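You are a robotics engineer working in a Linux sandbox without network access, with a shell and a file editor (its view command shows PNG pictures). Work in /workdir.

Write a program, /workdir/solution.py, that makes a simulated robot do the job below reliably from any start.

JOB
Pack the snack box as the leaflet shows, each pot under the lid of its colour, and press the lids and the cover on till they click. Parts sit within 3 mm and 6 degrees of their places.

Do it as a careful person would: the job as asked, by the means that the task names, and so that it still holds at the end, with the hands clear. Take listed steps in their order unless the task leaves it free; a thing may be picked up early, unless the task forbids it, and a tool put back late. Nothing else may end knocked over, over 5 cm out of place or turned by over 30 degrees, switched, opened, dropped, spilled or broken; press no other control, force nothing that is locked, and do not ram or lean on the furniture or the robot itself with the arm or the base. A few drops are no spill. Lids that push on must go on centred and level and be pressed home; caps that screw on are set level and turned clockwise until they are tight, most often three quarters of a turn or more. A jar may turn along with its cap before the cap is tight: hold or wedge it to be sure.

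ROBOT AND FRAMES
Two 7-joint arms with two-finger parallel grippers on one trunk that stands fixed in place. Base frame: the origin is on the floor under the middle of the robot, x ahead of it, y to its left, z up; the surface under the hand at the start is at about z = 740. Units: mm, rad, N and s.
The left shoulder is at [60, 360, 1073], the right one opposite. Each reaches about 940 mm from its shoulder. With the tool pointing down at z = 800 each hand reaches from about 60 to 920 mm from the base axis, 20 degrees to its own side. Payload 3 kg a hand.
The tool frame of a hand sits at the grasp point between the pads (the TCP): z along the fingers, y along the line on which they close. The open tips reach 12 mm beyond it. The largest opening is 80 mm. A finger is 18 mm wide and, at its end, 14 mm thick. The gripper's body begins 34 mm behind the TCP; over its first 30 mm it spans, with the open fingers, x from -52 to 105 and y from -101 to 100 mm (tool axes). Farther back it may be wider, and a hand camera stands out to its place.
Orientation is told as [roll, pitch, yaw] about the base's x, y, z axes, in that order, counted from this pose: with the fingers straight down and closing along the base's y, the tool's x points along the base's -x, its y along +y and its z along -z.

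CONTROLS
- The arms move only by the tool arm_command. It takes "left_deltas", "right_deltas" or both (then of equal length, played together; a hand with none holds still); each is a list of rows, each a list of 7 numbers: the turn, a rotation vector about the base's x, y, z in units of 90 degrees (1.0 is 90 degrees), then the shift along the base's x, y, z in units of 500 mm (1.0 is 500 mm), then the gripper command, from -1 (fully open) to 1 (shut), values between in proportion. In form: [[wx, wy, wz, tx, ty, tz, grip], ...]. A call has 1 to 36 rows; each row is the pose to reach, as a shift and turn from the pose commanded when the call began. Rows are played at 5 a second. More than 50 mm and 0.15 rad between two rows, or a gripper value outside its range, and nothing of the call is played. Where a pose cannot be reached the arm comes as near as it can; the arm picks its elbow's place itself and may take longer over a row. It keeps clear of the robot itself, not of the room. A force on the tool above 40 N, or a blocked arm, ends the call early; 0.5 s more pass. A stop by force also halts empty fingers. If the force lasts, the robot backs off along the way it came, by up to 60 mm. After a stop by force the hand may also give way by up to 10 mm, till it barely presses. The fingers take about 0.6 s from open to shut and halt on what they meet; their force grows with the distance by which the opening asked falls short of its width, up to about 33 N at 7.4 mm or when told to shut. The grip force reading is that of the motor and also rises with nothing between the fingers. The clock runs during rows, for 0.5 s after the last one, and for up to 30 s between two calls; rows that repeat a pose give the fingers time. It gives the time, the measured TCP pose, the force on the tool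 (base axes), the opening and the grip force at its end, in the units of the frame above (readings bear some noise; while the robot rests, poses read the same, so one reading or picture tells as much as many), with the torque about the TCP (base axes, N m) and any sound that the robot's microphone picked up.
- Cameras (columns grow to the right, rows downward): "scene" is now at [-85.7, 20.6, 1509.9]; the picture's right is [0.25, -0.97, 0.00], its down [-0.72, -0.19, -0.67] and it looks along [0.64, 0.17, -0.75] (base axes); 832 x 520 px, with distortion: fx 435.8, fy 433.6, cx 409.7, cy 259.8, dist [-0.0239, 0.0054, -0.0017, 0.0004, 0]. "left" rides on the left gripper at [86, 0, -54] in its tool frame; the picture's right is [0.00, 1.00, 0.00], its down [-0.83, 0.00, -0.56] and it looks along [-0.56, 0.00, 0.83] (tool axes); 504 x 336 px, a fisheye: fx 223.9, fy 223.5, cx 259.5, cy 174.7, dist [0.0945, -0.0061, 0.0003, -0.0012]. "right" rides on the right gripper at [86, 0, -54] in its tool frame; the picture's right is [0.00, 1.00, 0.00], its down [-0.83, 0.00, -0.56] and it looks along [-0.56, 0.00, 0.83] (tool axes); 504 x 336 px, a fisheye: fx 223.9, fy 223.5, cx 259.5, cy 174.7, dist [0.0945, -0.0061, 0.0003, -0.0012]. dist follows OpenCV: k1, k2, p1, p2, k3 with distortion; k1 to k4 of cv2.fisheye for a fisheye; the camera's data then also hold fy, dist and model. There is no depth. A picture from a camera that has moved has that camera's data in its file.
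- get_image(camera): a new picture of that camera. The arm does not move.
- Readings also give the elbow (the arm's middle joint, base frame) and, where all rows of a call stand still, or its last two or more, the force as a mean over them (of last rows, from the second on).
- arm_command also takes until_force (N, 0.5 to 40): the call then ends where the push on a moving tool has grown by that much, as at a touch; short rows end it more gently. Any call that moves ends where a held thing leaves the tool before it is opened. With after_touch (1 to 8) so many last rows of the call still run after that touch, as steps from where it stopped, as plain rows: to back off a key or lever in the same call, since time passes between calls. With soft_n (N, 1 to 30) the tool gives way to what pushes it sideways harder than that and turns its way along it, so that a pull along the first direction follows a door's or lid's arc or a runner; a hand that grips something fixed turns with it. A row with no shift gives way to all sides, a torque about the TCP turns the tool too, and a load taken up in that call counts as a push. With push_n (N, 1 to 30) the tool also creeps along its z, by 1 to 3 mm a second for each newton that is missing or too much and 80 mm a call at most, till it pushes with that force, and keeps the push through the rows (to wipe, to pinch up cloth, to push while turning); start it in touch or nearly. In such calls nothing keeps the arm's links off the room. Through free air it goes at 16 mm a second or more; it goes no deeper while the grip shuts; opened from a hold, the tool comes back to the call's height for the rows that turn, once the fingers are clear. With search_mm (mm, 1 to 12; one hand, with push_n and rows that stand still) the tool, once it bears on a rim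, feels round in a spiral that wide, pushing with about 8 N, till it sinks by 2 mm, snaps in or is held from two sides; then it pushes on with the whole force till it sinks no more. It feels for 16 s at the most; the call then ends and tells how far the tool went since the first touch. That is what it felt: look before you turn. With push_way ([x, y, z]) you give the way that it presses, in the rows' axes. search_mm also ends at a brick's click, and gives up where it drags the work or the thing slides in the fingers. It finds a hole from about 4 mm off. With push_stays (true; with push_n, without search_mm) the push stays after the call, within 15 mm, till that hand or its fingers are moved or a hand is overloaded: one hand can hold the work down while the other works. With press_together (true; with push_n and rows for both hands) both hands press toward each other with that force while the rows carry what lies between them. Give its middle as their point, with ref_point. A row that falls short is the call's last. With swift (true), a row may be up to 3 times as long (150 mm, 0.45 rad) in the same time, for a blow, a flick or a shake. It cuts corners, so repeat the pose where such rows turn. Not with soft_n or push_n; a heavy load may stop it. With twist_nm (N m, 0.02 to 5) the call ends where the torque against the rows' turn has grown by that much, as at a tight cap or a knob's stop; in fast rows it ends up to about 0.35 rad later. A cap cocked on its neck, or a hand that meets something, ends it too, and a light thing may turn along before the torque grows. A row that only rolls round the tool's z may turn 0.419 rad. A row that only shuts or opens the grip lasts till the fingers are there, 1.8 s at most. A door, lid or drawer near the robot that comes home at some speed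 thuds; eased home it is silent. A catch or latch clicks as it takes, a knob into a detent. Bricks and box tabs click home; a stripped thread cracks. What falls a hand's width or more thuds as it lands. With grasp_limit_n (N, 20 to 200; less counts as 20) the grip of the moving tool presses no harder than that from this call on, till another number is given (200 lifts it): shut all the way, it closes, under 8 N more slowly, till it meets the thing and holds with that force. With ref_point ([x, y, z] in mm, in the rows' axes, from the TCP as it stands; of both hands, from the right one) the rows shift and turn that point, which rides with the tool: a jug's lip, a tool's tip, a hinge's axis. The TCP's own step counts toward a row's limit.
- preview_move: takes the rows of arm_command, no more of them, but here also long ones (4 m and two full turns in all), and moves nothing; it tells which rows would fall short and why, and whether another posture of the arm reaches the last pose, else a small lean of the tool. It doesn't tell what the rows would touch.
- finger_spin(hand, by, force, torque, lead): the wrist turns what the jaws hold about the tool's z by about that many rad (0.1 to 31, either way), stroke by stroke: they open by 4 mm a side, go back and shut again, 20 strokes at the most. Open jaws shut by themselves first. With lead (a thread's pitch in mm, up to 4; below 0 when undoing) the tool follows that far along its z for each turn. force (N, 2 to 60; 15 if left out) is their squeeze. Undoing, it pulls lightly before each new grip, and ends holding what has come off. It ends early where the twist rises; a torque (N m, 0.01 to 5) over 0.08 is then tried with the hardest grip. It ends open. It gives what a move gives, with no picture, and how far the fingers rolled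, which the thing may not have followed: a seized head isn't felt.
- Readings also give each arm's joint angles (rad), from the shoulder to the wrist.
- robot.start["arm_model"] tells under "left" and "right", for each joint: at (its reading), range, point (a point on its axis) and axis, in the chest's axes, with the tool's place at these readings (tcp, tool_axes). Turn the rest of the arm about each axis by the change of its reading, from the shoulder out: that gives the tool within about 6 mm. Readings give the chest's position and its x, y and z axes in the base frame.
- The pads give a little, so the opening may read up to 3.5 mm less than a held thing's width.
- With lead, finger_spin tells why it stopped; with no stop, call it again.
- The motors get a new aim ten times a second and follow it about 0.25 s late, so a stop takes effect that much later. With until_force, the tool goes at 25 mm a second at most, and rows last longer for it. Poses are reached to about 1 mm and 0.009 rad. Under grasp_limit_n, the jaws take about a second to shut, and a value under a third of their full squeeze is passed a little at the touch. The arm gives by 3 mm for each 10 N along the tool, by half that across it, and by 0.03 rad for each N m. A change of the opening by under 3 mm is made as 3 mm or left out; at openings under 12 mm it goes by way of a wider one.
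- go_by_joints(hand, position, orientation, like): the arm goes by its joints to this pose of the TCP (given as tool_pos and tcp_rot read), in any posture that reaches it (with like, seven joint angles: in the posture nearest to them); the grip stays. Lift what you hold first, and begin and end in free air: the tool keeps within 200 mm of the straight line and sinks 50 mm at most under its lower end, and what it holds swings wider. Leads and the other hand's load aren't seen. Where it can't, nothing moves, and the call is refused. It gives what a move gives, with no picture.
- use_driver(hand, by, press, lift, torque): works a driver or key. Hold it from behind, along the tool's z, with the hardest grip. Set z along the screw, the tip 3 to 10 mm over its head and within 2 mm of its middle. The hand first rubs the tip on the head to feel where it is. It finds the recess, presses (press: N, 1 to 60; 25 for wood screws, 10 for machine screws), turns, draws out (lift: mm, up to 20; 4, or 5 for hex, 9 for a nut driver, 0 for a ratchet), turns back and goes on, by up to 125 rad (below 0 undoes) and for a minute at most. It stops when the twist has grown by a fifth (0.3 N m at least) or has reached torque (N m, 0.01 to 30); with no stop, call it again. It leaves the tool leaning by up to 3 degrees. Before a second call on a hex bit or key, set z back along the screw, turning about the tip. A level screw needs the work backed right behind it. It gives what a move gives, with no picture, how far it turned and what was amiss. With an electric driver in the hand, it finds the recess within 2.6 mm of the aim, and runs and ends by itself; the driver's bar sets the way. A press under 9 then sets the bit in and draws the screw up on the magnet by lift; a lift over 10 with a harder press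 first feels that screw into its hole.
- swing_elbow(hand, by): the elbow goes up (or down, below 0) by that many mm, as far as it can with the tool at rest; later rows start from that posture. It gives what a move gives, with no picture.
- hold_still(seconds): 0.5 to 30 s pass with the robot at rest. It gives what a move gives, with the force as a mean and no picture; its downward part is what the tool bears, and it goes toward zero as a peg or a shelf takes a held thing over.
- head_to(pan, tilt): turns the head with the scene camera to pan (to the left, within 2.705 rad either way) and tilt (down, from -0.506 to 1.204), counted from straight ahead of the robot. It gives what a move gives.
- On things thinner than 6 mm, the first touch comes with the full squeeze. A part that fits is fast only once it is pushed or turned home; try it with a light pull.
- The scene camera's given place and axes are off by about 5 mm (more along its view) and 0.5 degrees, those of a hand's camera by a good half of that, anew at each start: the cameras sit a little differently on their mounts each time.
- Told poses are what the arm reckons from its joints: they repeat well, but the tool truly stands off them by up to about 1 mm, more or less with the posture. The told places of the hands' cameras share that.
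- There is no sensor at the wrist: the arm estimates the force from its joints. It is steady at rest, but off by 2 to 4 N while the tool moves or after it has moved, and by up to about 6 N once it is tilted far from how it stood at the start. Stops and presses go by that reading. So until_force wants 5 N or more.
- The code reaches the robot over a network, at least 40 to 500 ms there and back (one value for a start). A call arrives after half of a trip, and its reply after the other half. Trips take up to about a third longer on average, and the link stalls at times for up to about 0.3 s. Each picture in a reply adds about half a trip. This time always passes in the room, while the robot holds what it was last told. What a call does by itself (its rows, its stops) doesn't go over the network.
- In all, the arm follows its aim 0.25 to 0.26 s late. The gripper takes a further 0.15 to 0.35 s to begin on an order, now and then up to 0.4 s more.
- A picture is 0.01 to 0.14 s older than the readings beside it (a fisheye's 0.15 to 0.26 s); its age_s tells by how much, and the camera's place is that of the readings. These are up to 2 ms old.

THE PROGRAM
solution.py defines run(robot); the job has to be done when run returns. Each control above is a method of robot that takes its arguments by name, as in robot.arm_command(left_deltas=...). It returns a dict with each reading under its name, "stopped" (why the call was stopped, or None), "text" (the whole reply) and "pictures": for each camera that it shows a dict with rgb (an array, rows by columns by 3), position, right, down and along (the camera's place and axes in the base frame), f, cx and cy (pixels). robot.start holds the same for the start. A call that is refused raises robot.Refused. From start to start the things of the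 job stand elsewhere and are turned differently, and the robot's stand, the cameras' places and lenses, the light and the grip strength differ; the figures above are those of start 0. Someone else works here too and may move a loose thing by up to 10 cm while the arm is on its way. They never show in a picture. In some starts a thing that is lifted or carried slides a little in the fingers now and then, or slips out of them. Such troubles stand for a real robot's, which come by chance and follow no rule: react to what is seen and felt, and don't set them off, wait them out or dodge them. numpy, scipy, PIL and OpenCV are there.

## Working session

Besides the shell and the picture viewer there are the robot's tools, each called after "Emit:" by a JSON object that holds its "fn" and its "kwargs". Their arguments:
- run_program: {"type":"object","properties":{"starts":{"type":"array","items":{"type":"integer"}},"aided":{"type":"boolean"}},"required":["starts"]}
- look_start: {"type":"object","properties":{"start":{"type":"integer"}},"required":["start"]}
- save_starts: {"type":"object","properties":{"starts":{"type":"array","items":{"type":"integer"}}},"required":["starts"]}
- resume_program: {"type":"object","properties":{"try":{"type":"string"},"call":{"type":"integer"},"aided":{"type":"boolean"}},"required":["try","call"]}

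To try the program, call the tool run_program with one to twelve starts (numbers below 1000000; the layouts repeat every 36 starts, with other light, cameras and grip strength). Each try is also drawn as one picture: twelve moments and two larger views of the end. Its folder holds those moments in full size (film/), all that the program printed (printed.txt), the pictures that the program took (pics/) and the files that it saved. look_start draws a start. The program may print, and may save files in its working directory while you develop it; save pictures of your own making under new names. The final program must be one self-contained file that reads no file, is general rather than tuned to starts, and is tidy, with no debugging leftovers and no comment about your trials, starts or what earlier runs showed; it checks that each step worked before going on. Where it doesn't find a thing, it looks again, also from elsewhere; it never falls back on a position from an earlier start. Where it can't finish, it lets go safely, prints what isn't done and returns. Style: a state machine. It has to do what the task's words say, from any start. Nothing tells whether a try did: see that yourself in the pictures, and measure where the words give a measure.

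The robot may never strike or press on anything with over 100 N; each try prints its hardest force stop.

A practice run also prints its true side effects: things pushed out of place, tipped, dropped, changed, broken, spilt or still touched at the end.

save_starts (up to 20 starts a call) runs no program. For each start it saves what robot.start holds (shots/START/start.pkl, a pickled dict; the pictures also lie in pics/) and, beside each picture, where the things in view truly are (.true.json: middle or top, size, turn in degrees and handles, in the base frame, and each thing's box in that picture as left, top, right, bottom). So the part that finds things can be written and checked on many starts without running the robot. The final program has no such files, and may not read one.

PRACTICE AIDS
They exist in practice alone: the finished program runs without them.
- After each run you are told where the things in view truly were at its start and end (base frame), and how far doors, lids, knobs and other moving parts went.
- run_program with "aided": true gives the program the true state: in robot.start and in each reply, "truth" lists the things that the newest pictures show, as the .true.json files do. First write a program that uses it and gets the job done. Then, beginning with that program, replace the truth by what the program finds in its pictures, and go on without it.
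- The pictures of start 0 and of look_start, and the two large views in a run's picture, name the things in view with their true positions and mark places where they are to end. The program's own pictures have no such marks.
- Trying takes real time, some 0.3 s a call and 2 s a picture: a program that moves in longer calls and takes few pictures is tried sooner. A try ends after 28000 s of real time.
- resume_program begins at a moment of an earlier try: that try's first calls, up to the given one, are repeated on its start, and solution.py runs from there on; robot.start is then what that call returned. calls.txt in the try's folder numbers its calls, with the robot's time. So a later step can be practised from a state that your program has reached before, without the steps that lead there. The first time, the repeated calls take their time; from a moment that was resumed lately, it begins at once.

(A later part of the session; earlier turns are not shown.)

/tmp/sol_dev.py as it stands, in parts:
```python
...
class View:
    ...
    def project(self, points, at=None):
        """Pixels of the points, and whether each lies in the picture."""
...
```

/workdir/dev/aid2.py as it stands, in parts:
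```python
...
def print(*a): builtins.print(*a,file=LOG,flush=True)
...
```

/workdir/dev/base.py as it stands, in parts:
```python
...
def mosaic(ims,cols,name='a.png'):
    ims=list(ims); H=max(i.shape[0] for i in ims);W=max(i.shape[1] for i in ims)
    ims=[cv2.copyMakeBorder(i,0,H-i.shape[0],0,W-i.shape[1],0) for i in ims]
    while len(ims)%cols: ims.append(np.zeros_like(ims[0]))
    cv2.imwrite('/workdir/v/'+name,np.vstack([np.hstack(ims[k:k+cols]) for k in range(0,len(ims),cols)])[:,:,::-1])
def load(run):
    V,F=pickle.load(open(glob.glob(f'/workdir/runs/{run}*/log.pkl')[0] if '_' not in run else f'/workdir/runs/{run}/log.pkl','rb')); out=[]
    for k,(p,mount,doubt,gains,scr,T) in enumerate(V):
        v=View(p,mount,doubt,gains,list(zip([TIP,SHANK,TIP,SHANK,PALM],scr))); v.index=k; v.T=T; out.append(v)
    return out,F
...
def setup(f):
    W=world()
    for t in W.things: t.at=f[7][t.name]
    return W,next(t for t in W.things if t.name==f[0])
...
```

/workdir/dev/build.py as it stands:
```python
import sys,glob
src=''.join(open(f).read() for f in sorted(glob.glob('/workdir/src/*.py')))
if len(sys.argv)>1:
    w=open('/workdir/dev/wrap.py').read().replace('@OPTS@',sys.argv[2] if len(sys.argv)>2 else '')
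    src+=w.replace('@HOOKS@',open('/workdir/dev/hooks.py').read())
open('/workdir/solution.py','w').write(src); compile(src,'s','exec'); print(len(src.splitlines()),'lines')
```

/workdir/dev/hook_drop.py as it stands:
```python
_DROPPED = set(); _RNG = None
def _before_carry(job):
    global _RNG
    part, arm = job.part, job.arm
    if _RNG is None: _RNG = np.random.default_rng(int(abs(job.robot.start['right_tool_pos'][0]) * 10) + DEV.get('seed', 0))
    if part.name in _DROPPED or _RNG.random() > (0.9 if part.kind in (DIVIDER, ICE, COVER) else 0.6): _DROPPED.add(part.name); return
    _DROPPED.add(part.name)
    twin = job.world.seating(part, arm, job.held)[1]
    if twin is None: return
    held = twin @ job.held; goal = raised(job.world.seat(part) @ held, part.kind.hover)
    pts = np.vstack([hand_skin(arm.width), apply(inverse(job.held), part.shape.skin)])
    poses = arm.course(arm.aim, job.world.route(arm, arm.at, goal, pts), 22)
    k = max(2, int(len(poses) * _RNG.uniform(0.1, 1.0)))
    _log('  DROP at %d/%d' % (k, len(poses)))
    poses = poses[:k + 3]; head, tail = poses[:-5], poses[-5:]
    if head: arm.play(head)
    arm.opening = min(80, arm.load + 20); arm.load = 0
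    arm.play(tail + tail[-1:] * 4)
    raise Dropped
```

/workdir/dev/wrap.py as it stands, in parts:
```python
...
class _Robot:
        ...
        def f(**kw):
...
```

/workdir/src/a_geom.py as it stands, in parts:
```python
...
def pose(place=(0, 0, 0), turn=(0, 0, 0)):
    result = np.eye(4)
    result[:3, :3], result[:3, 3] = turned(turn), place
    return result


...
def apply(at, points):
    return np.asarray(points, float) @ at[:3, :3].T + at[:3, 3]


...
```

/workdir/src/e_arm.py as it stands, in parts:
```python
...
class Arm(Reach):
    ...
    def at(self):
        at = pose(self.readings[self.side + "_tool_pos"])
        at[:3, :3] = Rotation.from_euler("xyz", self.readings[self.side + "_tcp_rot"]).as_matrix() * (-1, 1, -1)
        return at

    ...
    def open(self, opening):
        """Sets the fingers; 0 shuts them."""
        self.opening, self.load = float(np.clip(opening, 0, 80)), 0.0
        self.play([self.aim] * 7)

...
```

View /workdir/runs/030_start108/film.png

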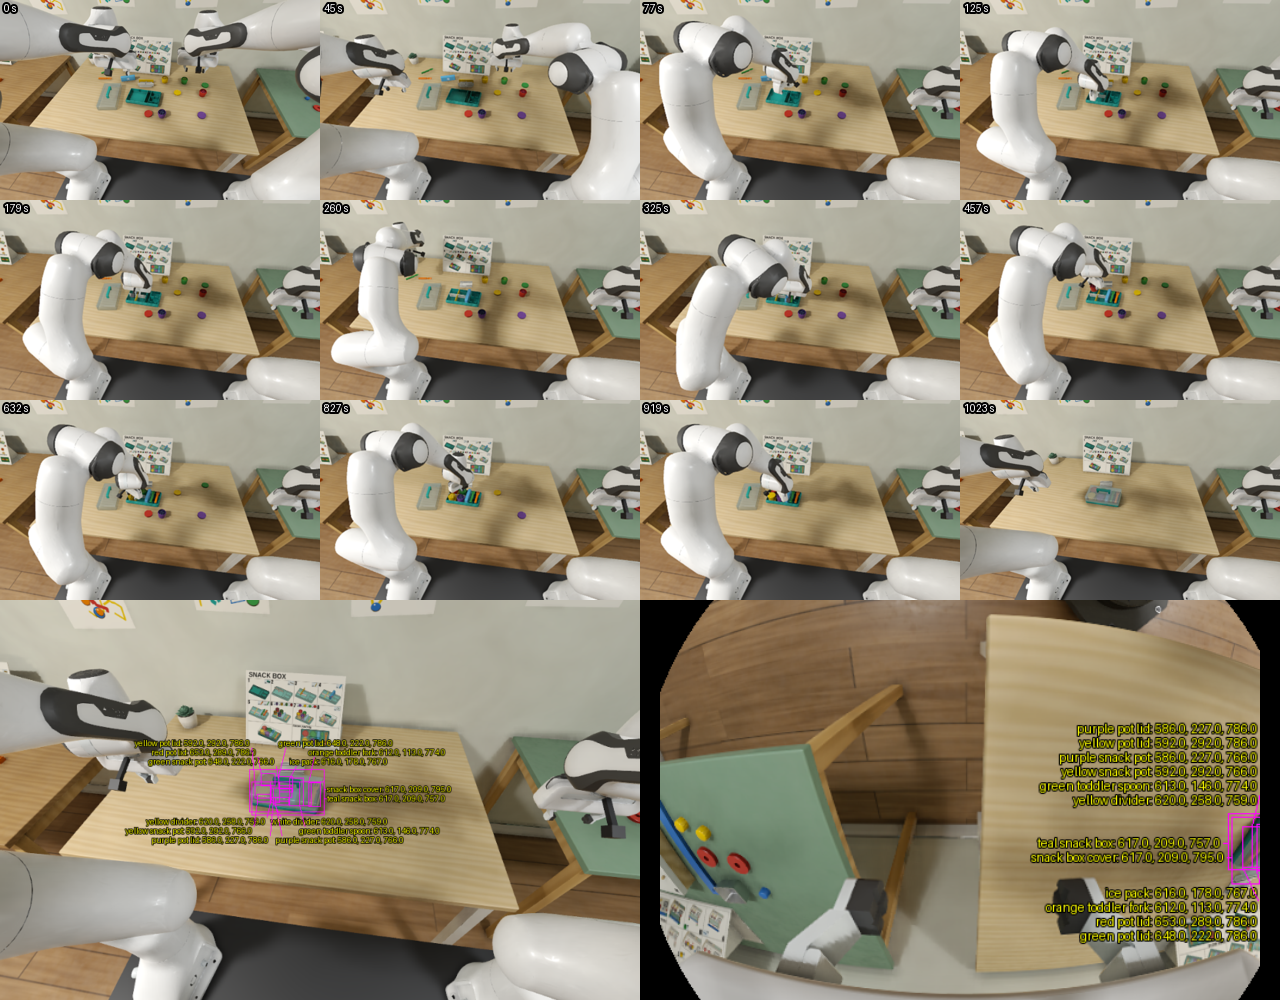

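```bash
cd /workdir; cat > dev/ends.py <<'EOF'
# stdin lines: start boxx boxy yaw  div(x y) ice spoon fork red green yellow purple
import sys,numpy as np
S=np.array([(-49,0),(31,0),(64,0),(96,0),(-82,31),(-16,31),(-82,-31),(-16,-31)],float)
N='div ice spoon fork red green yellow purple'.split()
for l in sys.stdin:
    w=l.split(); v=np.array(w[1:],float); a=np.radians(v[2]); R=np.array([[np.cos(a),-np.sin(a)],[np.sin(a),np.cos(a)]])
    d=(v[3:].reshape(-1,2)-v[:2])@R-S
    print(w[0],' '.join('%s %.1f'%(n,np.hypot(*e)) for n,e in zip(N,d)),'| max %.1f'%np.hypot(*d.T).max())
EOF
python3 dev/ends.py <<'EOF'
108 617 209 -93 620 258 616 178 613 146 612 113 653 289 648 222 592 292 586 227
111 588 132 26 544 111 616 147 646 160 673 176 501 123 560 154 529 69 587 97
113 602 140 -92 605 189 601 109 597 77 598 44 636 221 634 154 576 223 572 158
117 498 263 116 519 219 486 292 471 320 455 349 506 175 478 234 561 203 533 261
118 595 152 -90 595 201 596 120 595 88 595 56 627 234 627 168 565 233 564 170
121 653 15 -87 651 64 656 -17 658 -48 660 -81 680 99 684 32 619 95 621 29
EOF
awk '/^NEXT white/{c++} c>=2' runs/030_start121/log.txt | sed -n 1,75p | cut -c1-150
```

```text
108 div 0.4 ice 0.6 spoon 1.1 fork 0.1 red 0.8 green 1.6 yellow 1.7 purple 1.0 | max 1.7
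111 div 0.5 ice 1.4 spoon 0.5 fork 2.3 red 1.0 green 1.2 yellow 1.4 purple 0.2 | max 2.3
113 div 1.3 ice 0.1 spoon 2.9 fork 0.7 red 0.2 green 1.0 yellow 2.1 purple 1.0 | max 2.9
117 div 0.5 ice 2.0 spoon 1.2 fork 1.0 red 0.7 green 1.3 yellow 0.8 purple 1.2 | max 2.0
118 div 0.0 ice 1.4 spoon 0.0 fork 0.0 red 1.0 green 1.0 yellow 1.4 purple 2.0 | max 2.0
121 div 0.6 ice 1.7 spoon 1.9 fork 2.0 red 0.6 green 1.1 yellow 1.3 purple 0.4 | max 2.0
NEXT white divider left #65 t137
PLAN yellow divider left #65 t137
  pick PACK left c15 lean8 slack27 open15 [48.0 -0.0 27.9]
APPROACH yellow divider left #65 t137
    #66 l 14 d [163.6 43.3 -1.6] -> [810.3 107.4 832.1] F [0.3 0.3 -0.8] w 14.7 J [0.3 1.0 0.1]  
   fit yellow divider v[28] s0.91 n68 moved [0.2 0.0 0.0]  
GRASP yellow divider left #67 t142
    #68 l 3 d [0.2 0.1 -10.0] -> [810.9 107.4 822.3] F [1.0 0.9 0.3] w 14.7 J [0.3 1.0 0.1]  
    #69 l 13 d [-0.1 0.0 -50.1] -> [810.2 107.4 771.5] F [0.8 0.3 0.7] w 14.7 J [0.3 1.1 0.1]  
  LOW -0.6
   fit yellow divider v[29] s0.87 n45 moved [-0.4 -0.1 -0.0]  
    #71 l 3 d [-0.3 -0.0 0.1] -> [810.3 107.4 771.7] F [0.9 0.4 0.4] w 14.7 J [0.3 1.1 0.1]  
    #72 l 7 d [0.0 0.0 0.0] -> [810.1 107.1 771.5] F [0.9 1.3 -0.3] w 3.2 J [0.3 1.1 0.1]  
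    #73 l 6 d [0.0 0.0 20.0] -> [809.8 107.8 791.5] F [1.3 -0.1 -0.2] w 3.2 J [0.3 1.1 0.1]  
CARRY yellow divider left #73 t152
    #74 l 17 d [-211.4 -46.6 24.2] -> [598.4 60.6 816.1] F [0.2 1.2 -0.3] w 3.2 J [0.6 0.6 -0.1]  
INSERT yellow divider left #74 t156
   fit yellow divider v[30] s0.58 n139 moved [0.2 -0.1 0.1]  
   fit yellow divider v[30] s0.99 n153 moved [0.6 -0.0 3.5]  
   fit yellow divider v[30] s0.98 n144 moved [0.1 -0.1 0.6]  
   fit box v[30] s0.98 n152 moved [0.6 -0.7 0.1]  
   fit white divider v[30] s0.89 n84 moved [0.0 -0.0 0.0]  
    #76 l 3 d [-0.0 -0.6 -9.4] -> [598.5 60.5 806.5] F [-0.3 2.1 0.5] w 3.2 J [0.6 0.6 -0.1]  
    #77 l 31 d [0.0 -0.1 -46.0] -> [599.1 59.6 800.9] F [-0.7 2.5 0.0] w 3.2 J [0.6 0.6 -0.1] STOP row 7  the force on the tool changed b 
  LOW 33.3
    #78 l 30 d [0.0 0.0 -0.7] -> [599.1 60.3 799.6] F [1.1 1.3 -1.0] w 3.2 J [0.6 0.6 -0.1]  
    #79 l 27 d [-0.0 -0.2 -39.5] -> [598.4 60.1 791.2] F [-1.0 2.3 0.9] w 3.2 J [0.6 0.6 -0.1] STOP row 9  the force on the tool changed b 
  LOW 23.6
    #80 l 30 d [0.0 0.0 -0.7] -> [599.0 59.9 790.3] F [0.1 0.1 0.2] w 3.2 J [0.6 0.6 -0.1]  
    #81 l 21 d [-0.2 0.0 -29.9] -> [598.8 60.9 785.3] F [0.7 0.7 -0.5] w 3.2 J [0.6 0.7 -0.1] STOP row 5  the force on the tool changed b 
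  LOW 17.7
    #82 l 30 d [0.0 0.0 -0.7] -> [599.1 60.0 784.8] F [-1.0 -0.4 0.5] w 3.2 J [0.6 0.7 -0.1]  
    #83 l 18 d [-0.1 0.2 -24.1] -> [599.0 60.2 780.4] F [-0.5 0.7 0.4] w 3.2 J [0.6 0.7 -0.1] STOP row 6  the force on the tool changed b 
  LOW 12.8
    #84 l 30 d [0.0 0.0 -0.7] -> [598.1 60.0 780.4] F [-2.0 1.9 2.9] w 3.2 J [0.6 0.7 -0.1]  
    #85 l 15 d [0.2 0.0 -19.3] -> [597.8 60.3 780.4] F [-0.1 2.2 0.1] w 3.2 J [0.6 0.7 -0.1] STOP row 4  the force on the tool changed b 
  LOW 12.8
    #86 l 6 d [0.0 0.0 32.2] -> [599.2 60.4 812.2] F [0.0 -0.2 -0.2] w 3.2 J [0.6 0.6 -0.1]  
   fit yellow divider v[31] s0.99 n153 moved [0.2 -0.0 0.0]  
   fit yellow divider v[31] s0.99 n153 moved [0.5 -0.0 -0.0]  
   fit yellow divider v[31] s0.99 n154 moved [0.4 -0.0 -0.2]  
   fit box v[31] s0.92 n154 moved [2.4 1.0 -0.0]  
   fit white divider v[31] s0.88 n85 moved [0.1 0.0 0.0]  
    #88 l 3 d [2.1 1.6 -5.9] -> [600.5 62.0 806.4] F [0.3 0.2 0.7] w 3.2 J [0.6 0.6 -0.1]  
    #89 l 31 d [-0.1 -0.0 -46.0] -> [601.4 61.5 800.4] F [0.3 2.2 0.7] w 3.2 J [0.6 0.6 -0.1] STOP row 8  the force on the tool changed b 
  LOW 32.8
    #90 l 30 d [0.0 -0.0 -0.7] -> [600.8 61.7 800.7] F [0.2 0.8 3.6] w 3.2 J [0.6 0.6 -0.1]  
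    #91 l 27 d [0.1 -0.0 -39.4] -> [600.9 61.4 799.7] F [0.9 2.0 1.5] w 3.2 J [0.6 0.6 -0.1] STOP row 4  the force on the tool changed b 
  LOW 32.1
    #92 l 30 d [0.0 -0.0 -0.7] -> [600.9 61.4 799.1] F [-0.3 0.1 0.8] w 3.2 J [0.6 0.6 -0.1]  
    #93 l 27 d [-0.0 0.0 -38.5] -> [600.5 61.8 780.6] F [-0.1 0.8 -0.3] w 3.2 J [0.6 0.7 -0.1] STOP row 15 the force on the tool changed b 
  LOW 13.0
    #94 l 30 d [0.0 -0.0 -0.7] -> [601.0 61.1 780.4] F [2.6 -2.1 0.9] w 3.2 J [0.6 0.7 -0.1]  
    #95 l 15 d [-0.1 0.2 -19.5] -> [600.8 61.1 780.4] F [1.3 -0.3 -0.7] w 3.2 J [0.6 0.7 -0.1] STOP row 4  the force on the tool changed b 
  LOW 12.8
    #96 l 30 d [0.0 -0.0 -0.7] -> [600.1 61.4 780.3] F [-2.2 1.8 4.3] w 3.2 J [0.6 0.7 -0.1]  
    #97 l 15 d [0.2 -0.1 -19.3] -> [599.8 61.5 780.2] F [-0.6 1.5 1.1] w 3.2 J [0.6 0.7 -0.1] STOP row 4  the force on the tool changed b 
  LOW 12.6
    #98 l 6 d [0.0 0.0 32.4] -> [600.8 62.0 812.4] F [-0.7 1.0 0.1] w 3.2 J [0.6 0.6 -0.1]  
   fit yellow divider v[32] s0.99 n156 moved [1.5 0.0 0.1]  
   fit yellow divider v[32] s0.98 n153 moved [0.6 -0.0 0.0]  
   fit yellow divider v[32] s0.98 n153 moved [0.5 -0.0 0.2]  
   fit box v[32] s0.97 n147 moved [1.9 0.3 -0.1]  
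   fit white divider v[32] s0.89 n82 moved [0.2 0.1 0.0]  
    #100 l 3 d [1.6 -1.4 -6.3] -> [602.1 60.6 806.5] F [-0.1 2.4 0.0] w 3.2 J [0.6 0.6 -0.1]  
    #101 l 31 d [-0.1 -0.1 -46.1] -> [602.2 60.1 794.8] F [0.1 0.5 0.7] w 3.2 J [0.6 0.6 -0.1] STOP row 10 the force on the tool changed b 
  LOW 27.5
    #102 l 30 d [0.0 -0.0 -0.7] -> [602.3 60.0 794.9] F [0.0 -0.9 3.2] w 3.2 J [0.6 0.6 -0.1]  
    #103 l 24 d [-0.0 0.0 -34.0] -> [602.6 60.2 794.8] F [-3.0 0.8 1.9] w 3.2 J [0.6 0.6 -0.1] STOP row 4  the force on the tool changed b 
  LOW 27.5
    #104 l 30 d [0.0 -0.0 -0.7] -> [601.8 59.8 794.7] F [-0.8 0.2 2.4] w 3.2 J [0.6 0.6 -0.1]  
    #105 l 24 d [0.2 0.1 -34.0] -> [601.9 59.9 794.0] F [-2.8 1.2 1.1] w 3.2 J [0.6 0.6 -0.1] STOP row 4  the force on the tool changed b 
  LOW 26.7
    #106 l 30 d [0.0 -0.0 -0.7] -> [602.1 59.1 794.3] F [0.2 1.1 2.1] w 3.2 J [0.6 0.6 -0.1]  
    #107 l 23 d [-0.1 0.2 -33.3] -> [601.8 59.8 794.0] F [-1.0 0.9 1.8] w 3.2 J [0.6 0.6 -0.1] STOP row 4  the force on the tool changed b 
```

```bash
cd /workdir; grep -A22 "^INSERT spoon" runs/030_start113/log.txt | cut -c1-150; grep "  INSPECT" runs/030_start113/log.txt; for s in 108 111 117 118 121; do grep "RESULT spoon\|  INSPECT spoon\|RESULT fork\|  INSPECT fork" runs/030_start$s/log.txt | tr '\n' ' ' | sed 's/misfit//g; s/  */ /g'; echo; done
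```

```text
INSERT spoon left #128 t276
   fit spoon v[44] s0.72 n236 moved [0.4 0.3 0.3]  
   fit spoon v[44] s0.79 n234 moved [0.6 0.2 1.1]  
   fit spoon v[44] s0.96 n239 moved [1.6 0.3 2.4]  
   fit box v[44] s0.93 n203 moved [0.5 -0.4 -0.6]  
    #130 l 5 d [-0.8 -0.4 -26.5] -> [582.3 75.1 795.9] F [-0.2 -1.6 -3.6] w 13.0 J [-0.0 0.7 0.5]  
    #131 l 17 d [-0.0 -0.1 -22.9] -> [582.5 75.2 783.3] F [1.7 -0.4 -2.8] w 13.0 J [-0.0 0.7 0.5] STOP row 10 the force on the tool changed b 
  LOW 3.0
    #132 l 7 d [0.0 0.0 0.0] -> [582.5 74.8 783.6] F [2.2 0.9 -2.6] w 17.4 J [-0.0 0.7 0.5]  
    #133 l 7 d [0.0 0.0 40.0] -> [582.4 74.3 823.3] F [3.2 -0.8 -1.9] w 17.1 J [-0.1 0.6 0.6]  
CHECK spoon left #133 t285
    #134 l 5 d [-0.1 -0.6 16.4] -> [581.9 73.7 839.9] F [1.8 -1.6 -0.7] w 17.1 J [-0.1 0.6 0.6]  
    #136 l 15 d [-0.4 -0.5 -0.0] -> [581.6 73.4 840.0] F [-0.4 0.4 -2.0] w 17.1 J [0.1 0.5 0.4]  
   fit box v[45, 46] s0.91 n361 moved [-0.2 1.2 -0.2]  
   fit spoon v[45, 46] s0.89 n204 moved [-1.7 0.6 1.6]  
   fit spoon v[45, 46] s0.88 n206 moved [-1.8 0.4 1.6]  
   fit spoon v[45, 46] s0.52 n204 moved [-2.2 -0.1 0.7]  
   fit spoon v[45, 46] s0.53 n199 moved [-1.4 0.7 0.7]  
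  RESULT spoon False misfit 0.61 seen [-1.7 0.6 0.0] 
NEXT spoon left #137 t290
PLAN spoon left #137 t290
NEXT spoon left #137 t290
PLAN fork left #137 t290
  INSPECT ice pack True misfit 0.10 
  INSPECT spoon True misfit 0.54 
  INSPECT fork True misfit 0.29 
  INSPECT green pot True misfit 0.68 
  INSPECT yellow pot True misfit 0.46 
  INSPECT purple pot True misfit 0.44 
  INSPECT red lid True misfit 0.19 
  INSPECT ice pack True misfit 0.23 
  INSPECT spoon True misfit 0.48 
  INSPECT fork True misfit 0.54 
  INSPECT red lid True misfit 0.18 
  INSPECT green lid True misfit 0.71 
  INSPECT yellow lid True misfit 0.56 
  INSPECT purple lid True misfit 0.25 
 RESULT spoon True 0.10 seen [-0.0 -0.4 0.0] RESULT fork True 0.24 seen [0.7 -0.1 -0.0] INSPECT spoon True 0.19 INSPECT fork True 0.11 
 RESULT spoon True 0.34 seen [-0.6 -0.7 -0.0] RESULT fork True 0.41 seen [0.9 -0.8 -0.0] INSPECT spoon True 0.29 INSPECT fork True 0.56 
 RESULT spoon True 0.14 seen [-0.4 0.2 -0.0] RESULT fork True 0.12 seen [0.2 0.4 0.0] INSPECT spoon True 0.12 INSPECT fork True 0.31 
 RESULT spoon True 0.19 seen [-0.5 -0.0 0.0] RESULT fork True 0.23 seen [0.5 -0.4 -0.0] INSPECT spoon True 0.18 INSPECT fork True 0.39 
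 RESULT spoon True 0.38 seen [0.9 0.6 -0.0] RESULT fork False 0.67 seen [1.9 0.7 -0.0] RESULT fork True 0.36 seen [1.1 -0.2 -0.0] INSPECT spoon True 0.38 INSPECT fork True 0.27 
```

```bash
cd /workdir; cat > dev/crop.py <<'EOF'
# usage: crop.py run thing view... : crops round the last fitted place of a thing before that view
exec(open('/workdir/dev/base.py').read())
V,F=load(sys.argv[1]); name=sys.argv[2]; ims=[]
for k in map(int,sys.argv[3:]):
    v=V[k]; f=[f for f in F if f[0]==name and f[1] and max(f[1])<=k and not f[6]][-1]; W,t=setup(f)
    u=v.project(apply(f[3],t.shape.middle))[0].astype(int); im=np.clip(v.rgb*1.1,0,255).astype(np.uint8)
    u=np.clip(u,0,[im.shape[1],im.shape[0]])
    ims.append(cv2.resize(cv2.copyMakeBorder(im,130,130,130,130,0)[u[1]:u[1]+260,u[0]:u[0]+260],None,fx=1.6,fy=1.6,interpolation=cv2.INTER_CUBIC))
mosaic(ims,3)
EOF
python3 dev/crop.py 030_start121 "yellow divider" 30 31 32; awk '/^NEXT white/{c++} c>=2' runs/030_start121/log.txt | sed -n 76,190p | grep -v "^    #\|LOW" | cut -c1-150
```

```text
   fit yellow divider v[33] s0.99 n154 moved [2.1 0.1 0.2]  
   fit yellow divider v[33] s0.97 n155 moved [0.5 -0.0 0.1]  
   fit yellow divider v[33] s0.97 n159 moved [0.6 -0.0 0.5]  
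   fit box v[33] s0.99 n150 moved [0.5 -0.1 0.1]  
   fit white divider v[33] s0.84 n85 moved [0.0 0.1 0.0]  
   fit yellow divider v[34] s0.99 n154 moved [2.3 0.1 0.2]  
   fit yellow divider v[34] s0.98 n156 moved [0.6 -0.0 0.1]  
   fit yellow divider v[34] s0.98 n160 moved [0.7 -0.0 0.8]  
   fit box v[34] s0.96 n153 moved [-0.0 1.3 -0.0]  
   fit white divider v[34] s0.88 n84 moved [-0.1 0.1 -0.0]  
STAGE yellow divider left #134 t353
FIND yellow divider left #139 t370
   locate yellow divider True tumbled [0.85 0.84 0.87 0.87 0.86 0.87 0.86 0.85 0.64 0.64]  1s
   locate yellow divider True tumbled [0.86 0.86 0.91 0.91 0.61 0.57 0.60 0.54 0.51 0.54]  1s
PLAN yellow divider left #151 t393
INSPECT yellow divider left #151 t393
  UNWIND
   fit box v[41, 42, 43] s0.94 n526 moved [-1.4 -0.6 -0.3]  
   fit white divider v[41, 42, 43] s0.90 n311 moved [-0.4 -0.0 0.8]  
   fit white divider v[41, 42, 43] s0.91 n315 moved [-0.4 -0.2 0.9]  
  INSPECT white divider True misfit 0.15 
NEXT yellow divider left #159 t414
PLAN yellow divider left #159 t414
  pick PACK left c2 lean0 slack270 open18 [-16.0 0.0 26.5]
APPROACH yellow divider left #159 t414
   fit yellow divider v[44] s1.00 n122 moved [-0.0 -0.2 -0.0]  
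GRASP yellow divider left #161 t419
   fit yellow divider v[45] s0.95 n155 moved [-0.2 -0.4 -0.0]  
CARRY yellow divider left #167 t429
INSERT yellow divider left #168 t433
   fit yellow divider v[46] s0.89 n362 moved [-0.3 -0.0 -0.4]  
   fit yellow divider v[46] s0.92 n359 moved [-0.2 -0.0 -1.1]  
   fit yellow divider v[46] s0.94 n367 moved [-1.3 -0.1 2.1]  
   fit box v[46] s0.94 n183 moved [-0.4 -1.0 0.0]  
   fit white divider v[46] s0.88 n111 moved [0.6 0.0 0.1]  
CHECK yellow divider left #178 t462
   fit box v[47, 48] s0.95 n420 moved [-0.9 -0.0 -0.2]  
   fit yellow divider v[47, 48] s0.94 n218 moved [0.0 0.2 0.5]  
   fit yellow divider v[47, 48] s0.97 n211 moved [0.3 0.2 0.5]  
```

View /workdir/v/a.png

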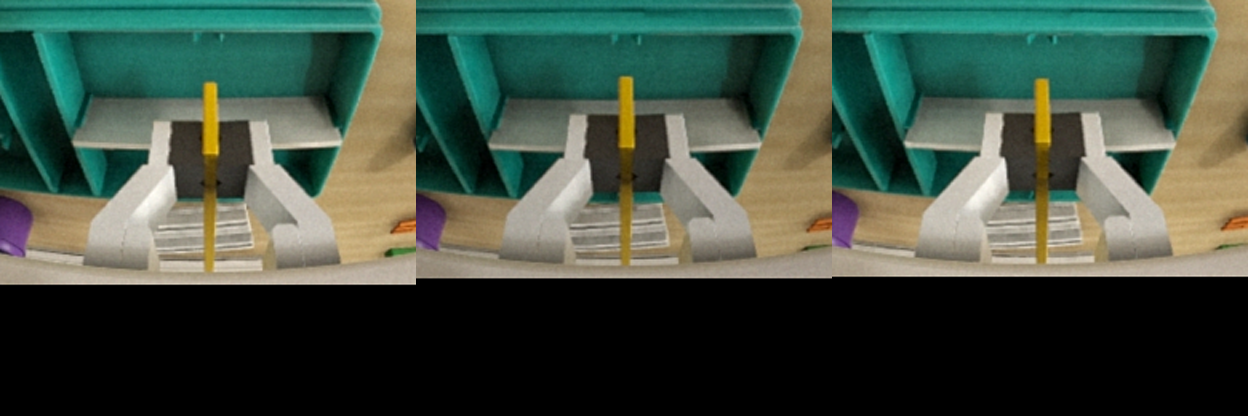

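```bash
cd /workdir; awk '/^INSERT purple lid/{c++} c>=1' runs/030_start121/log.txt | sed -n '14,112p' | grep -v "^NEXT\|^PLAN\|LOW" | cut -c1-125
```

```text
    #462 r 7 d [0.0 0.0 0.0] -> [621.2 29.5 837.7] F [-0.2 0.0 -0.1] w 0.0 J [0.2 0.8 0.4]  
    #463 r 5 d [0.1 0.0 -25.1] -> [621.8 29.3 813.0] F [-1.6 0.4 -0.1] w 0.0 J [0.2 0.8 0.4]  
    #464 r 10 d [-0.1 0.1 -15.1] -> [622.1 29.6 805.4] F [-0.2 0.8 0.5] w 0.0 J [0.2 0.8 0.4] STOP row 7  the force on the to
    #465 r 3 d [-0.8 -0.4 -2.5] -> [621.4 29.1 805.0] F [0.9 1.6 3.8] w 0.0 J [0.2 0.8 0.4]  
    #466 r 3 d [-0.4 -0.1 -2.5] -> [621.6 29.5 804.8] F [0.6 0.4 7.4] w 0.0 J [0.2 0.8 0.4]  
    #467 r 3 d [-0.5 -0.3 -2.5] -> [621.4 29.6 804.7] F [0.8 0.9 10.6] w 0.0 J [0.2 0.8 0.4]  
    #468 r 3 d [-0.4 -0.4 -2.5] -> [621.5 29.9 803.8] F [0.2 -0.7 14.4] w 0.0 J [0.2 0.8 0.4]  {'heard': 'snap'}
    #469 r 11 d [2.1 1.3 50.0] -> [621.5 29.5 845.0] F [0.1 0.4 -0.1] w 0.0 J [0.2 0.8 0.4]  
CHECK purple lid right #469 t1051
    #470 r 5 d [0.0 0.0 5.7] -> [621.7 29.3 851.4] F [-1.7 0.7 -0.3] w 0.0 J [0.2 0.7 0.5]  
    #472 r 15 d [0.2 -0.1 -0.2] -> [621.8 29.3 850.2] F [-1.1 0.5 0.0] w 0.0 J [0.4 0.7 0.2]  
   fit box v[116, 117] s0.81 n228 moved [-0.1 0.4 -0.1]  
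   fit purple lid v[116, 117] s0.96 n232 moved [2.3 -0.8 1.1]  
   fit purple lid v[116, 117] s0.96 n235 moved [2.3 -0.9 1.1]  
  RESULT purple lid False misfit 0.81 seen [1.0 2.2 -0.0] 
    #474 r 20 d [-221.7 -549.3 149.4] -> [400.0 -520.4 999.8] F [-0.4 0.1 -0.2] w 0.0 J [-0.3 -0.4 -0.2]  
  pick PACK left c3 lean0 slack147 open64 [-2.4 -1.8 14.0]
APPROACH purple lid left #474 t1063
    #475 l 18 d [221.8 -488.7 -145.8] -> [621.2 31.5 853.5] F [-0.2 3.2 0.1] w 63.4 J [0.2 0.6 0.3]  
   fit box v[118] s0.90 n127 moved [0.0 0.2 -0.1]  
   fit purple lid v[118] s0.96 n103 moved [0.2 -1.1 0.1]  
GRASP purple lid left #476 t1067
    #477 l 3 d [0.3 -1.2 -9.7] -> [621.3 30.2 844.7] F [0.6 1.4 0.2] w 63.4 J [0.2 0.6 0.3]  
    #478 l 13 d [0.2 -0.0 -50.1] -> [621.6 30.8 794.2] F [1.7 1.3 -0.2] w 63.4 J [0.3 0.7 0.3]  
   fit purple lid v[119] s0.93 n97 moved [-0.7 0.5 0.2]  
    #480 l 3 d [-0.6 0.3 0.3] -> [621.6 30.8 794.2] F [1.8 1.3 -0.3] w 63.4 J [0.3 0.7 0.3]  
    #481 l 7 d [0.0 0.0 0.0] -> [621.5 30.8 794.2] F [1.2 1.1 -0.4] w 54.1 J [0.3 0.7 0.3]  
NUDGE purple lid left #481 t1076
    #482 l 3 d [0.0 0.0 3.0] -> [621.4 30.8 797.1] F [1.0 2.8 -0.5] w 54.1 J [0.3 0.7 0.3]  
    #483 l 3 d [-1.8 1.8 -0.7] -> [619.9 32.1 796.7] F [0.8 1.2 -0.4] w 54.1 J [0.2 0.7 0.3]  
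    #484 l 6 d [-0.1 0.1 -8.0] -> [619.9 32.2 794.2] F [1.2 0.6 0.2] w 54.1 J [0.2 0.7 0.3] STOP row 5  the force on the tool
    #485 l 7 d [0.0 0.0 0.0] -> [619.9 32.2 794.2] F [1.2 0.6 -0.3] w 61.1 J [0.2 0.7 0.3]  
    #486 l 7 d [0.0 0.0 40.0] -> [620.4 31.7 834.1] F [-0.4 -0.1 0.5] w 61.1 J [0.2 0.7 0.3]  
CHECK purple lid left #486 t1084
    #487 l 5 d [0.4 -0.4 16.2] -> [620.5 31.3 850.2] F [1.3 -0.1 -1.1] w 61.1 J [0.2 0.6 0.3]  
    #489 l 15 d [0.1 -0.3 0.0] -> [620.4 31.0 850.6] F [0.5 -1.0 -0.8] w 61.1 J [0.0 0.7 0.6]  
   fit box v[120, 121] s0.82 n233 moved [0.0 -0.2 -0.0]  
   fit purple lid v[120, 121] s0.90 n227 moved [3.2 1.7 0.3]  
   fit purple lid v[120, 121] s0.91 n227 moved [3.2 1.7 0.3]  
  RESULT purple lid False misfit 1.21 seen [-1.5 3.3 0.0] 
  pick PACK left c2 lean1 slack151 open78 [-2.4 -1.8 14.0]
APPROACH purple lid left #490 t1090
    #491 l 15 d [2.3 3.0 3.7] -> [623.0 34.4 854.0] F [1.2 -0.3 -0.1] w 77.1 J [0.2 0.6 0.3]  
   fit box v[122] s0.91 n108 moved [0.0 -0.0 -0.0]  
   fit purple lid v[122] s0.95 n115 moved [0.2 -0.3 0.1]  
GRASP purple lid left #492 t1096
    #493 l 3 d [0.1 -0.3 -9.9] -> [622.9 33.8 843.6] F [0.1 0.9 -0.2] w 77.1 J [0.2 0.6 0.3]  
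    #494 l 12 d [0.0 0.0 -49.8] -> [623.1 33.9 794.3] F [0.4 2.1 0.3] w 77.1 J [0.3 0.7 0.3]  
   fit purple lid v[123] s0.89 n100 moved [-1.1 0.7 0.2]  
    #496 l 3 d [-1.1 0.7 0.1] -> [622.0 34.9 794.6] F [1.0 2.1 0.1] w 77.1 J [0.2 0.7 0.3]  
    #497 l 7 d [0.0 0.0 0.0] -> [622.0 34.9 794.5] F [0.9 2.1 0.1] w 54.1 J [0.2 0.7 0.3]  
NUDGE purple lid left #497 t1104
    #498 l 3 d [0.0 0.0 3.0] -> [621.9 34.9 797.5] F [0.8 2.6 -0.9] w 54.1 J [0.2 0.7 0.3]  
    #499 l 3 d [-2.3 -2.3 -0.1] -> [619.8 32.3 797.3] F [1.2 2.5 0.4] w 54.1 J [0.3 0.7 0.3]  
    #500 l 6 d [-0.1 0.1 -8.0] -> [619.9 32.5 794.9] F [0.7 2.6 1.7] w 54.1 J [0.3 0.7 0.3] STOP row 4  the force on the tool
    #501 l 7 d [0.0 0.0 0.0] -> [619.9 32.6 794.9] F [0.9 2.1 1.0] w 61.1 J [0.3 0.7 0.3]  
    #502 l 7 d [0.0 0.0 40.0] -> [619.8 32.3 834.7] F [-0.2 1.1 0.0] w 61.1 J [0.2 0.6 0.3]  
CHECK purple lid left #502 t1112
    #503 l 5 d [-0.1 -0.2 15.5] -> [619.4 32.0 850.0] F [-0.3 1.3 0.5] w 61.1 J [0.2 0.6 0.3]  
    #505 l 15 d [-0.3 -0.2 0.1] -> [619.2 31.7 850.3] F [-0.5 1.0 1.3] w 61.1 J [0.0 0.7 0.5]  
   fit box v[124, 125] s0.75 n230 moved [-0.1 0.3 -0.2]  
   fit purple lid v[124, 125] s0.94 n231 moved [3.5 1.8 0.6]  
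   fit purple lid v[124, 125] s0.94 n231 moved [3.5 1.8 0.6]  
  RESULT purple lid False misfit 1.29 seen [-1.6 3.6 0.0] 
  pick PACK left c2 lean1 slack151 open78 [-2.4 -1.8 14.0]
APPROACH purple lid left #506 t1118
    #507 l 15 d [3.5 2.6 3.5] -> [622.9 33.8 853.8] F [1.5 1.1 -1.4] w 78.1 J [0.2 0.6 0.3]  
   fit box v[126] s0.92 n109 moved [0.2 -0.2 0.0]  
   fit purple lid v[126] s0.90 n112 moved [0.5 -0.5 0.1]  
GRASP purple lid left #508 t1124
    #509 l 3 d [0.4 -0.3 -9.9] -> [622.8 34.0 843.5] F [1.9 0.9 -1.2] w 78.1 J [0.2 0.6 0.3]  
    #510 l 12 d [0.1 0.0 -49.9] -> [623.3 33.9 793.7] F [0.7 1.6 -1.3] w 78.1 J [0.3 0.7 0.3]  
   fit purple lid v[127] s0.87 n101 moved [-0.7 0.4 0.2]  
    #512 l 3 d [-0.7 0.4 0.3] -> [623.3 33.8 793.7] F [0.7 1.6 -1.3] w 78.1 J [0.3 0.7 0.3]  
    #513 l 7 d [0.0 0.0 0.0] -> [622.0 34.3 794.4] F [0.9 1.1 -0.8] w 53.8 J [0.3 0.7 0.3]  
NUDGE purple lid left #513 t1132
    #514 l 3 d [0.0 0.0 3.0] -> [622.4 34.3 797.4] F [0.2 1.7 -0.5] w 53.8 J [0.3 0.7 0.3]  
    #515 l 3 d [-2.3 -2.4 -0.8] -> [619.9 31.9 796.3] F [0.0 2.3 -0.5] w 53.8 J [0.3 0.7 0.3]  
    #516 l 6 d [0.1 -0.0 -8.0] -> [620.0 32.1 794.6] F [-0.2 2.1 0.4] w 53.8 J [0.3 0.7 0.3] STOP row 3  the force on the too
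    #517 l 7 d [0.0 0.0 0.0] -> [620.0 32.1 794.6] F [-0.1 2.1 0.4] w 60.8 J [0.3 0.7 0.3]  
    #518 l 7 d [0.0 0.0 40.0] -> [620.2 31.9 834.8] F [-0.7 0.4 -0.7] w 60.8 J [0.3 0.6 0.3]  
CHECK purple lid left #518 t1140
    #519 l 5 d [0.2 -0.1 15.4] -> [620.0 31.9 850.0] F [-0.3 2.2 -0.6] w 60.8 J [0.2 0.6 0.3]  
    #521 l 15 d [-0.2 0.0 0.0] -> [620.5 31.4 849.8] F [2.0 0.9 1.0] w 60.8 J [0.0 0.7 0.5]  
   fit box v[128, 129] s0.77 n223 moved [-0.2 0.1 -0.1]  
   fit purple lid v[128, 129] s0.99 n193 moved [-0.4 -0.9 0.6]  
```

```bash
cd /workdir; cat > dev/leaf.py <<'EOF'
exec(open('/workdir/dev/base.py').read())
ims=[]
for run in sys.argv[1:]:
    V,F=load(run); at=[f[3] for f in F if f[0]=='leaflet'][-1]
    u,w=np.meshgrid(np.arange(215,-215,-0.7),np.arange(310,0,-0.7)); P=apply(at@pose(turn=0.43*Y),np.stack([0*u,u,w],-1))
    best=max(V,key=lambda v:v.project(P[::20,::20])[1].mean()**8*np.ptp(v.project(P[-60,::20])[0],axis=0).max()*(v.focal[0]>300 or 1))
    px,ok=best.project(P); ims.append(np.clip(cv2.remap(best.rgb.astype(np.float32),px[...,0].astype(np.float32),px[...,1].astype(np.float32),cv2.INTER_CUBIC)*1.1,0,255).astype(np.uint8)); del V,F
mosaic(ims,2)
EOF
python3 dev/leaf.py 030_start111 030_start113 030_start117 030_start121
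```

```text
(no output)
```

View /workdir/v/a.png

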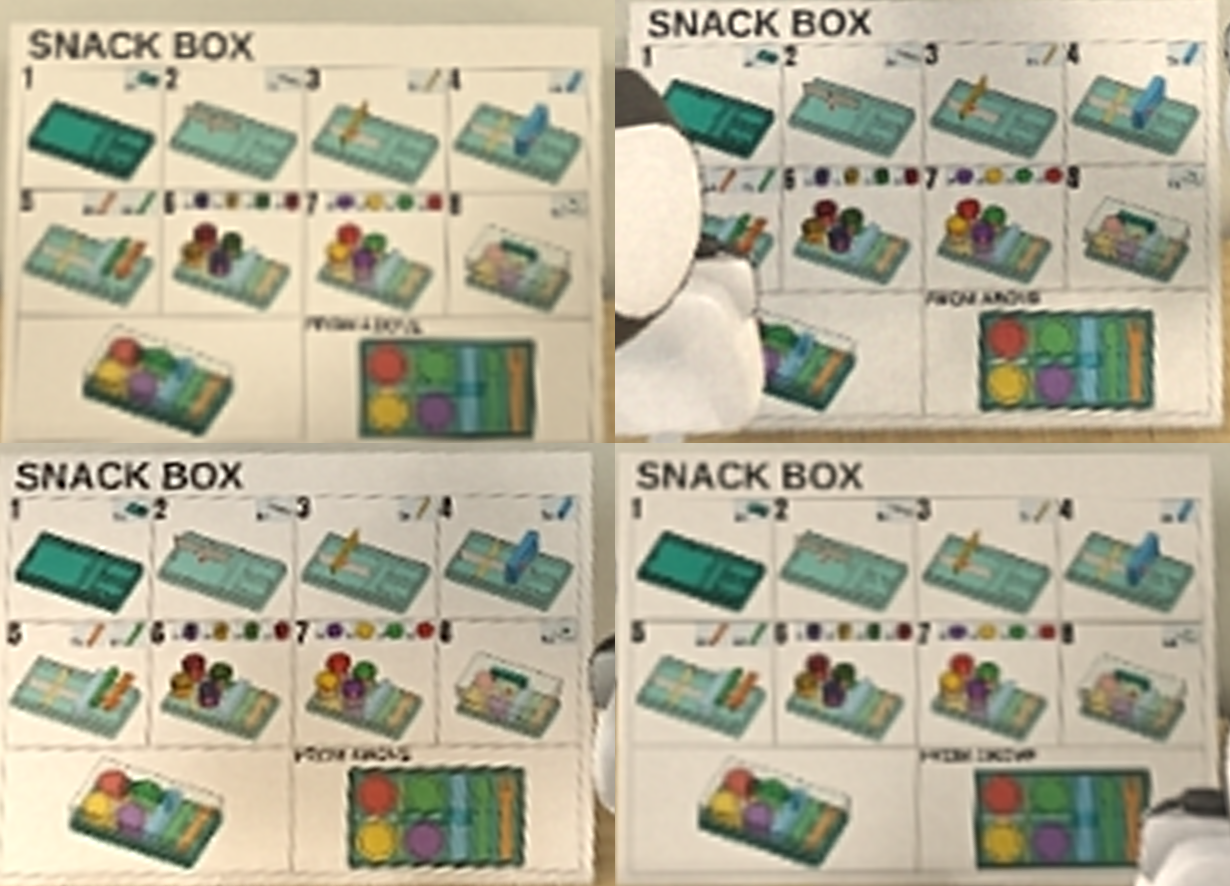

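```bash
cd /workdir; cp solution.py dev/solution_030.py; cp dev/hook_drop.py dev/hooks.py; python3 dev/build.py dev "seed=1"
```

```text
2028 lines
```

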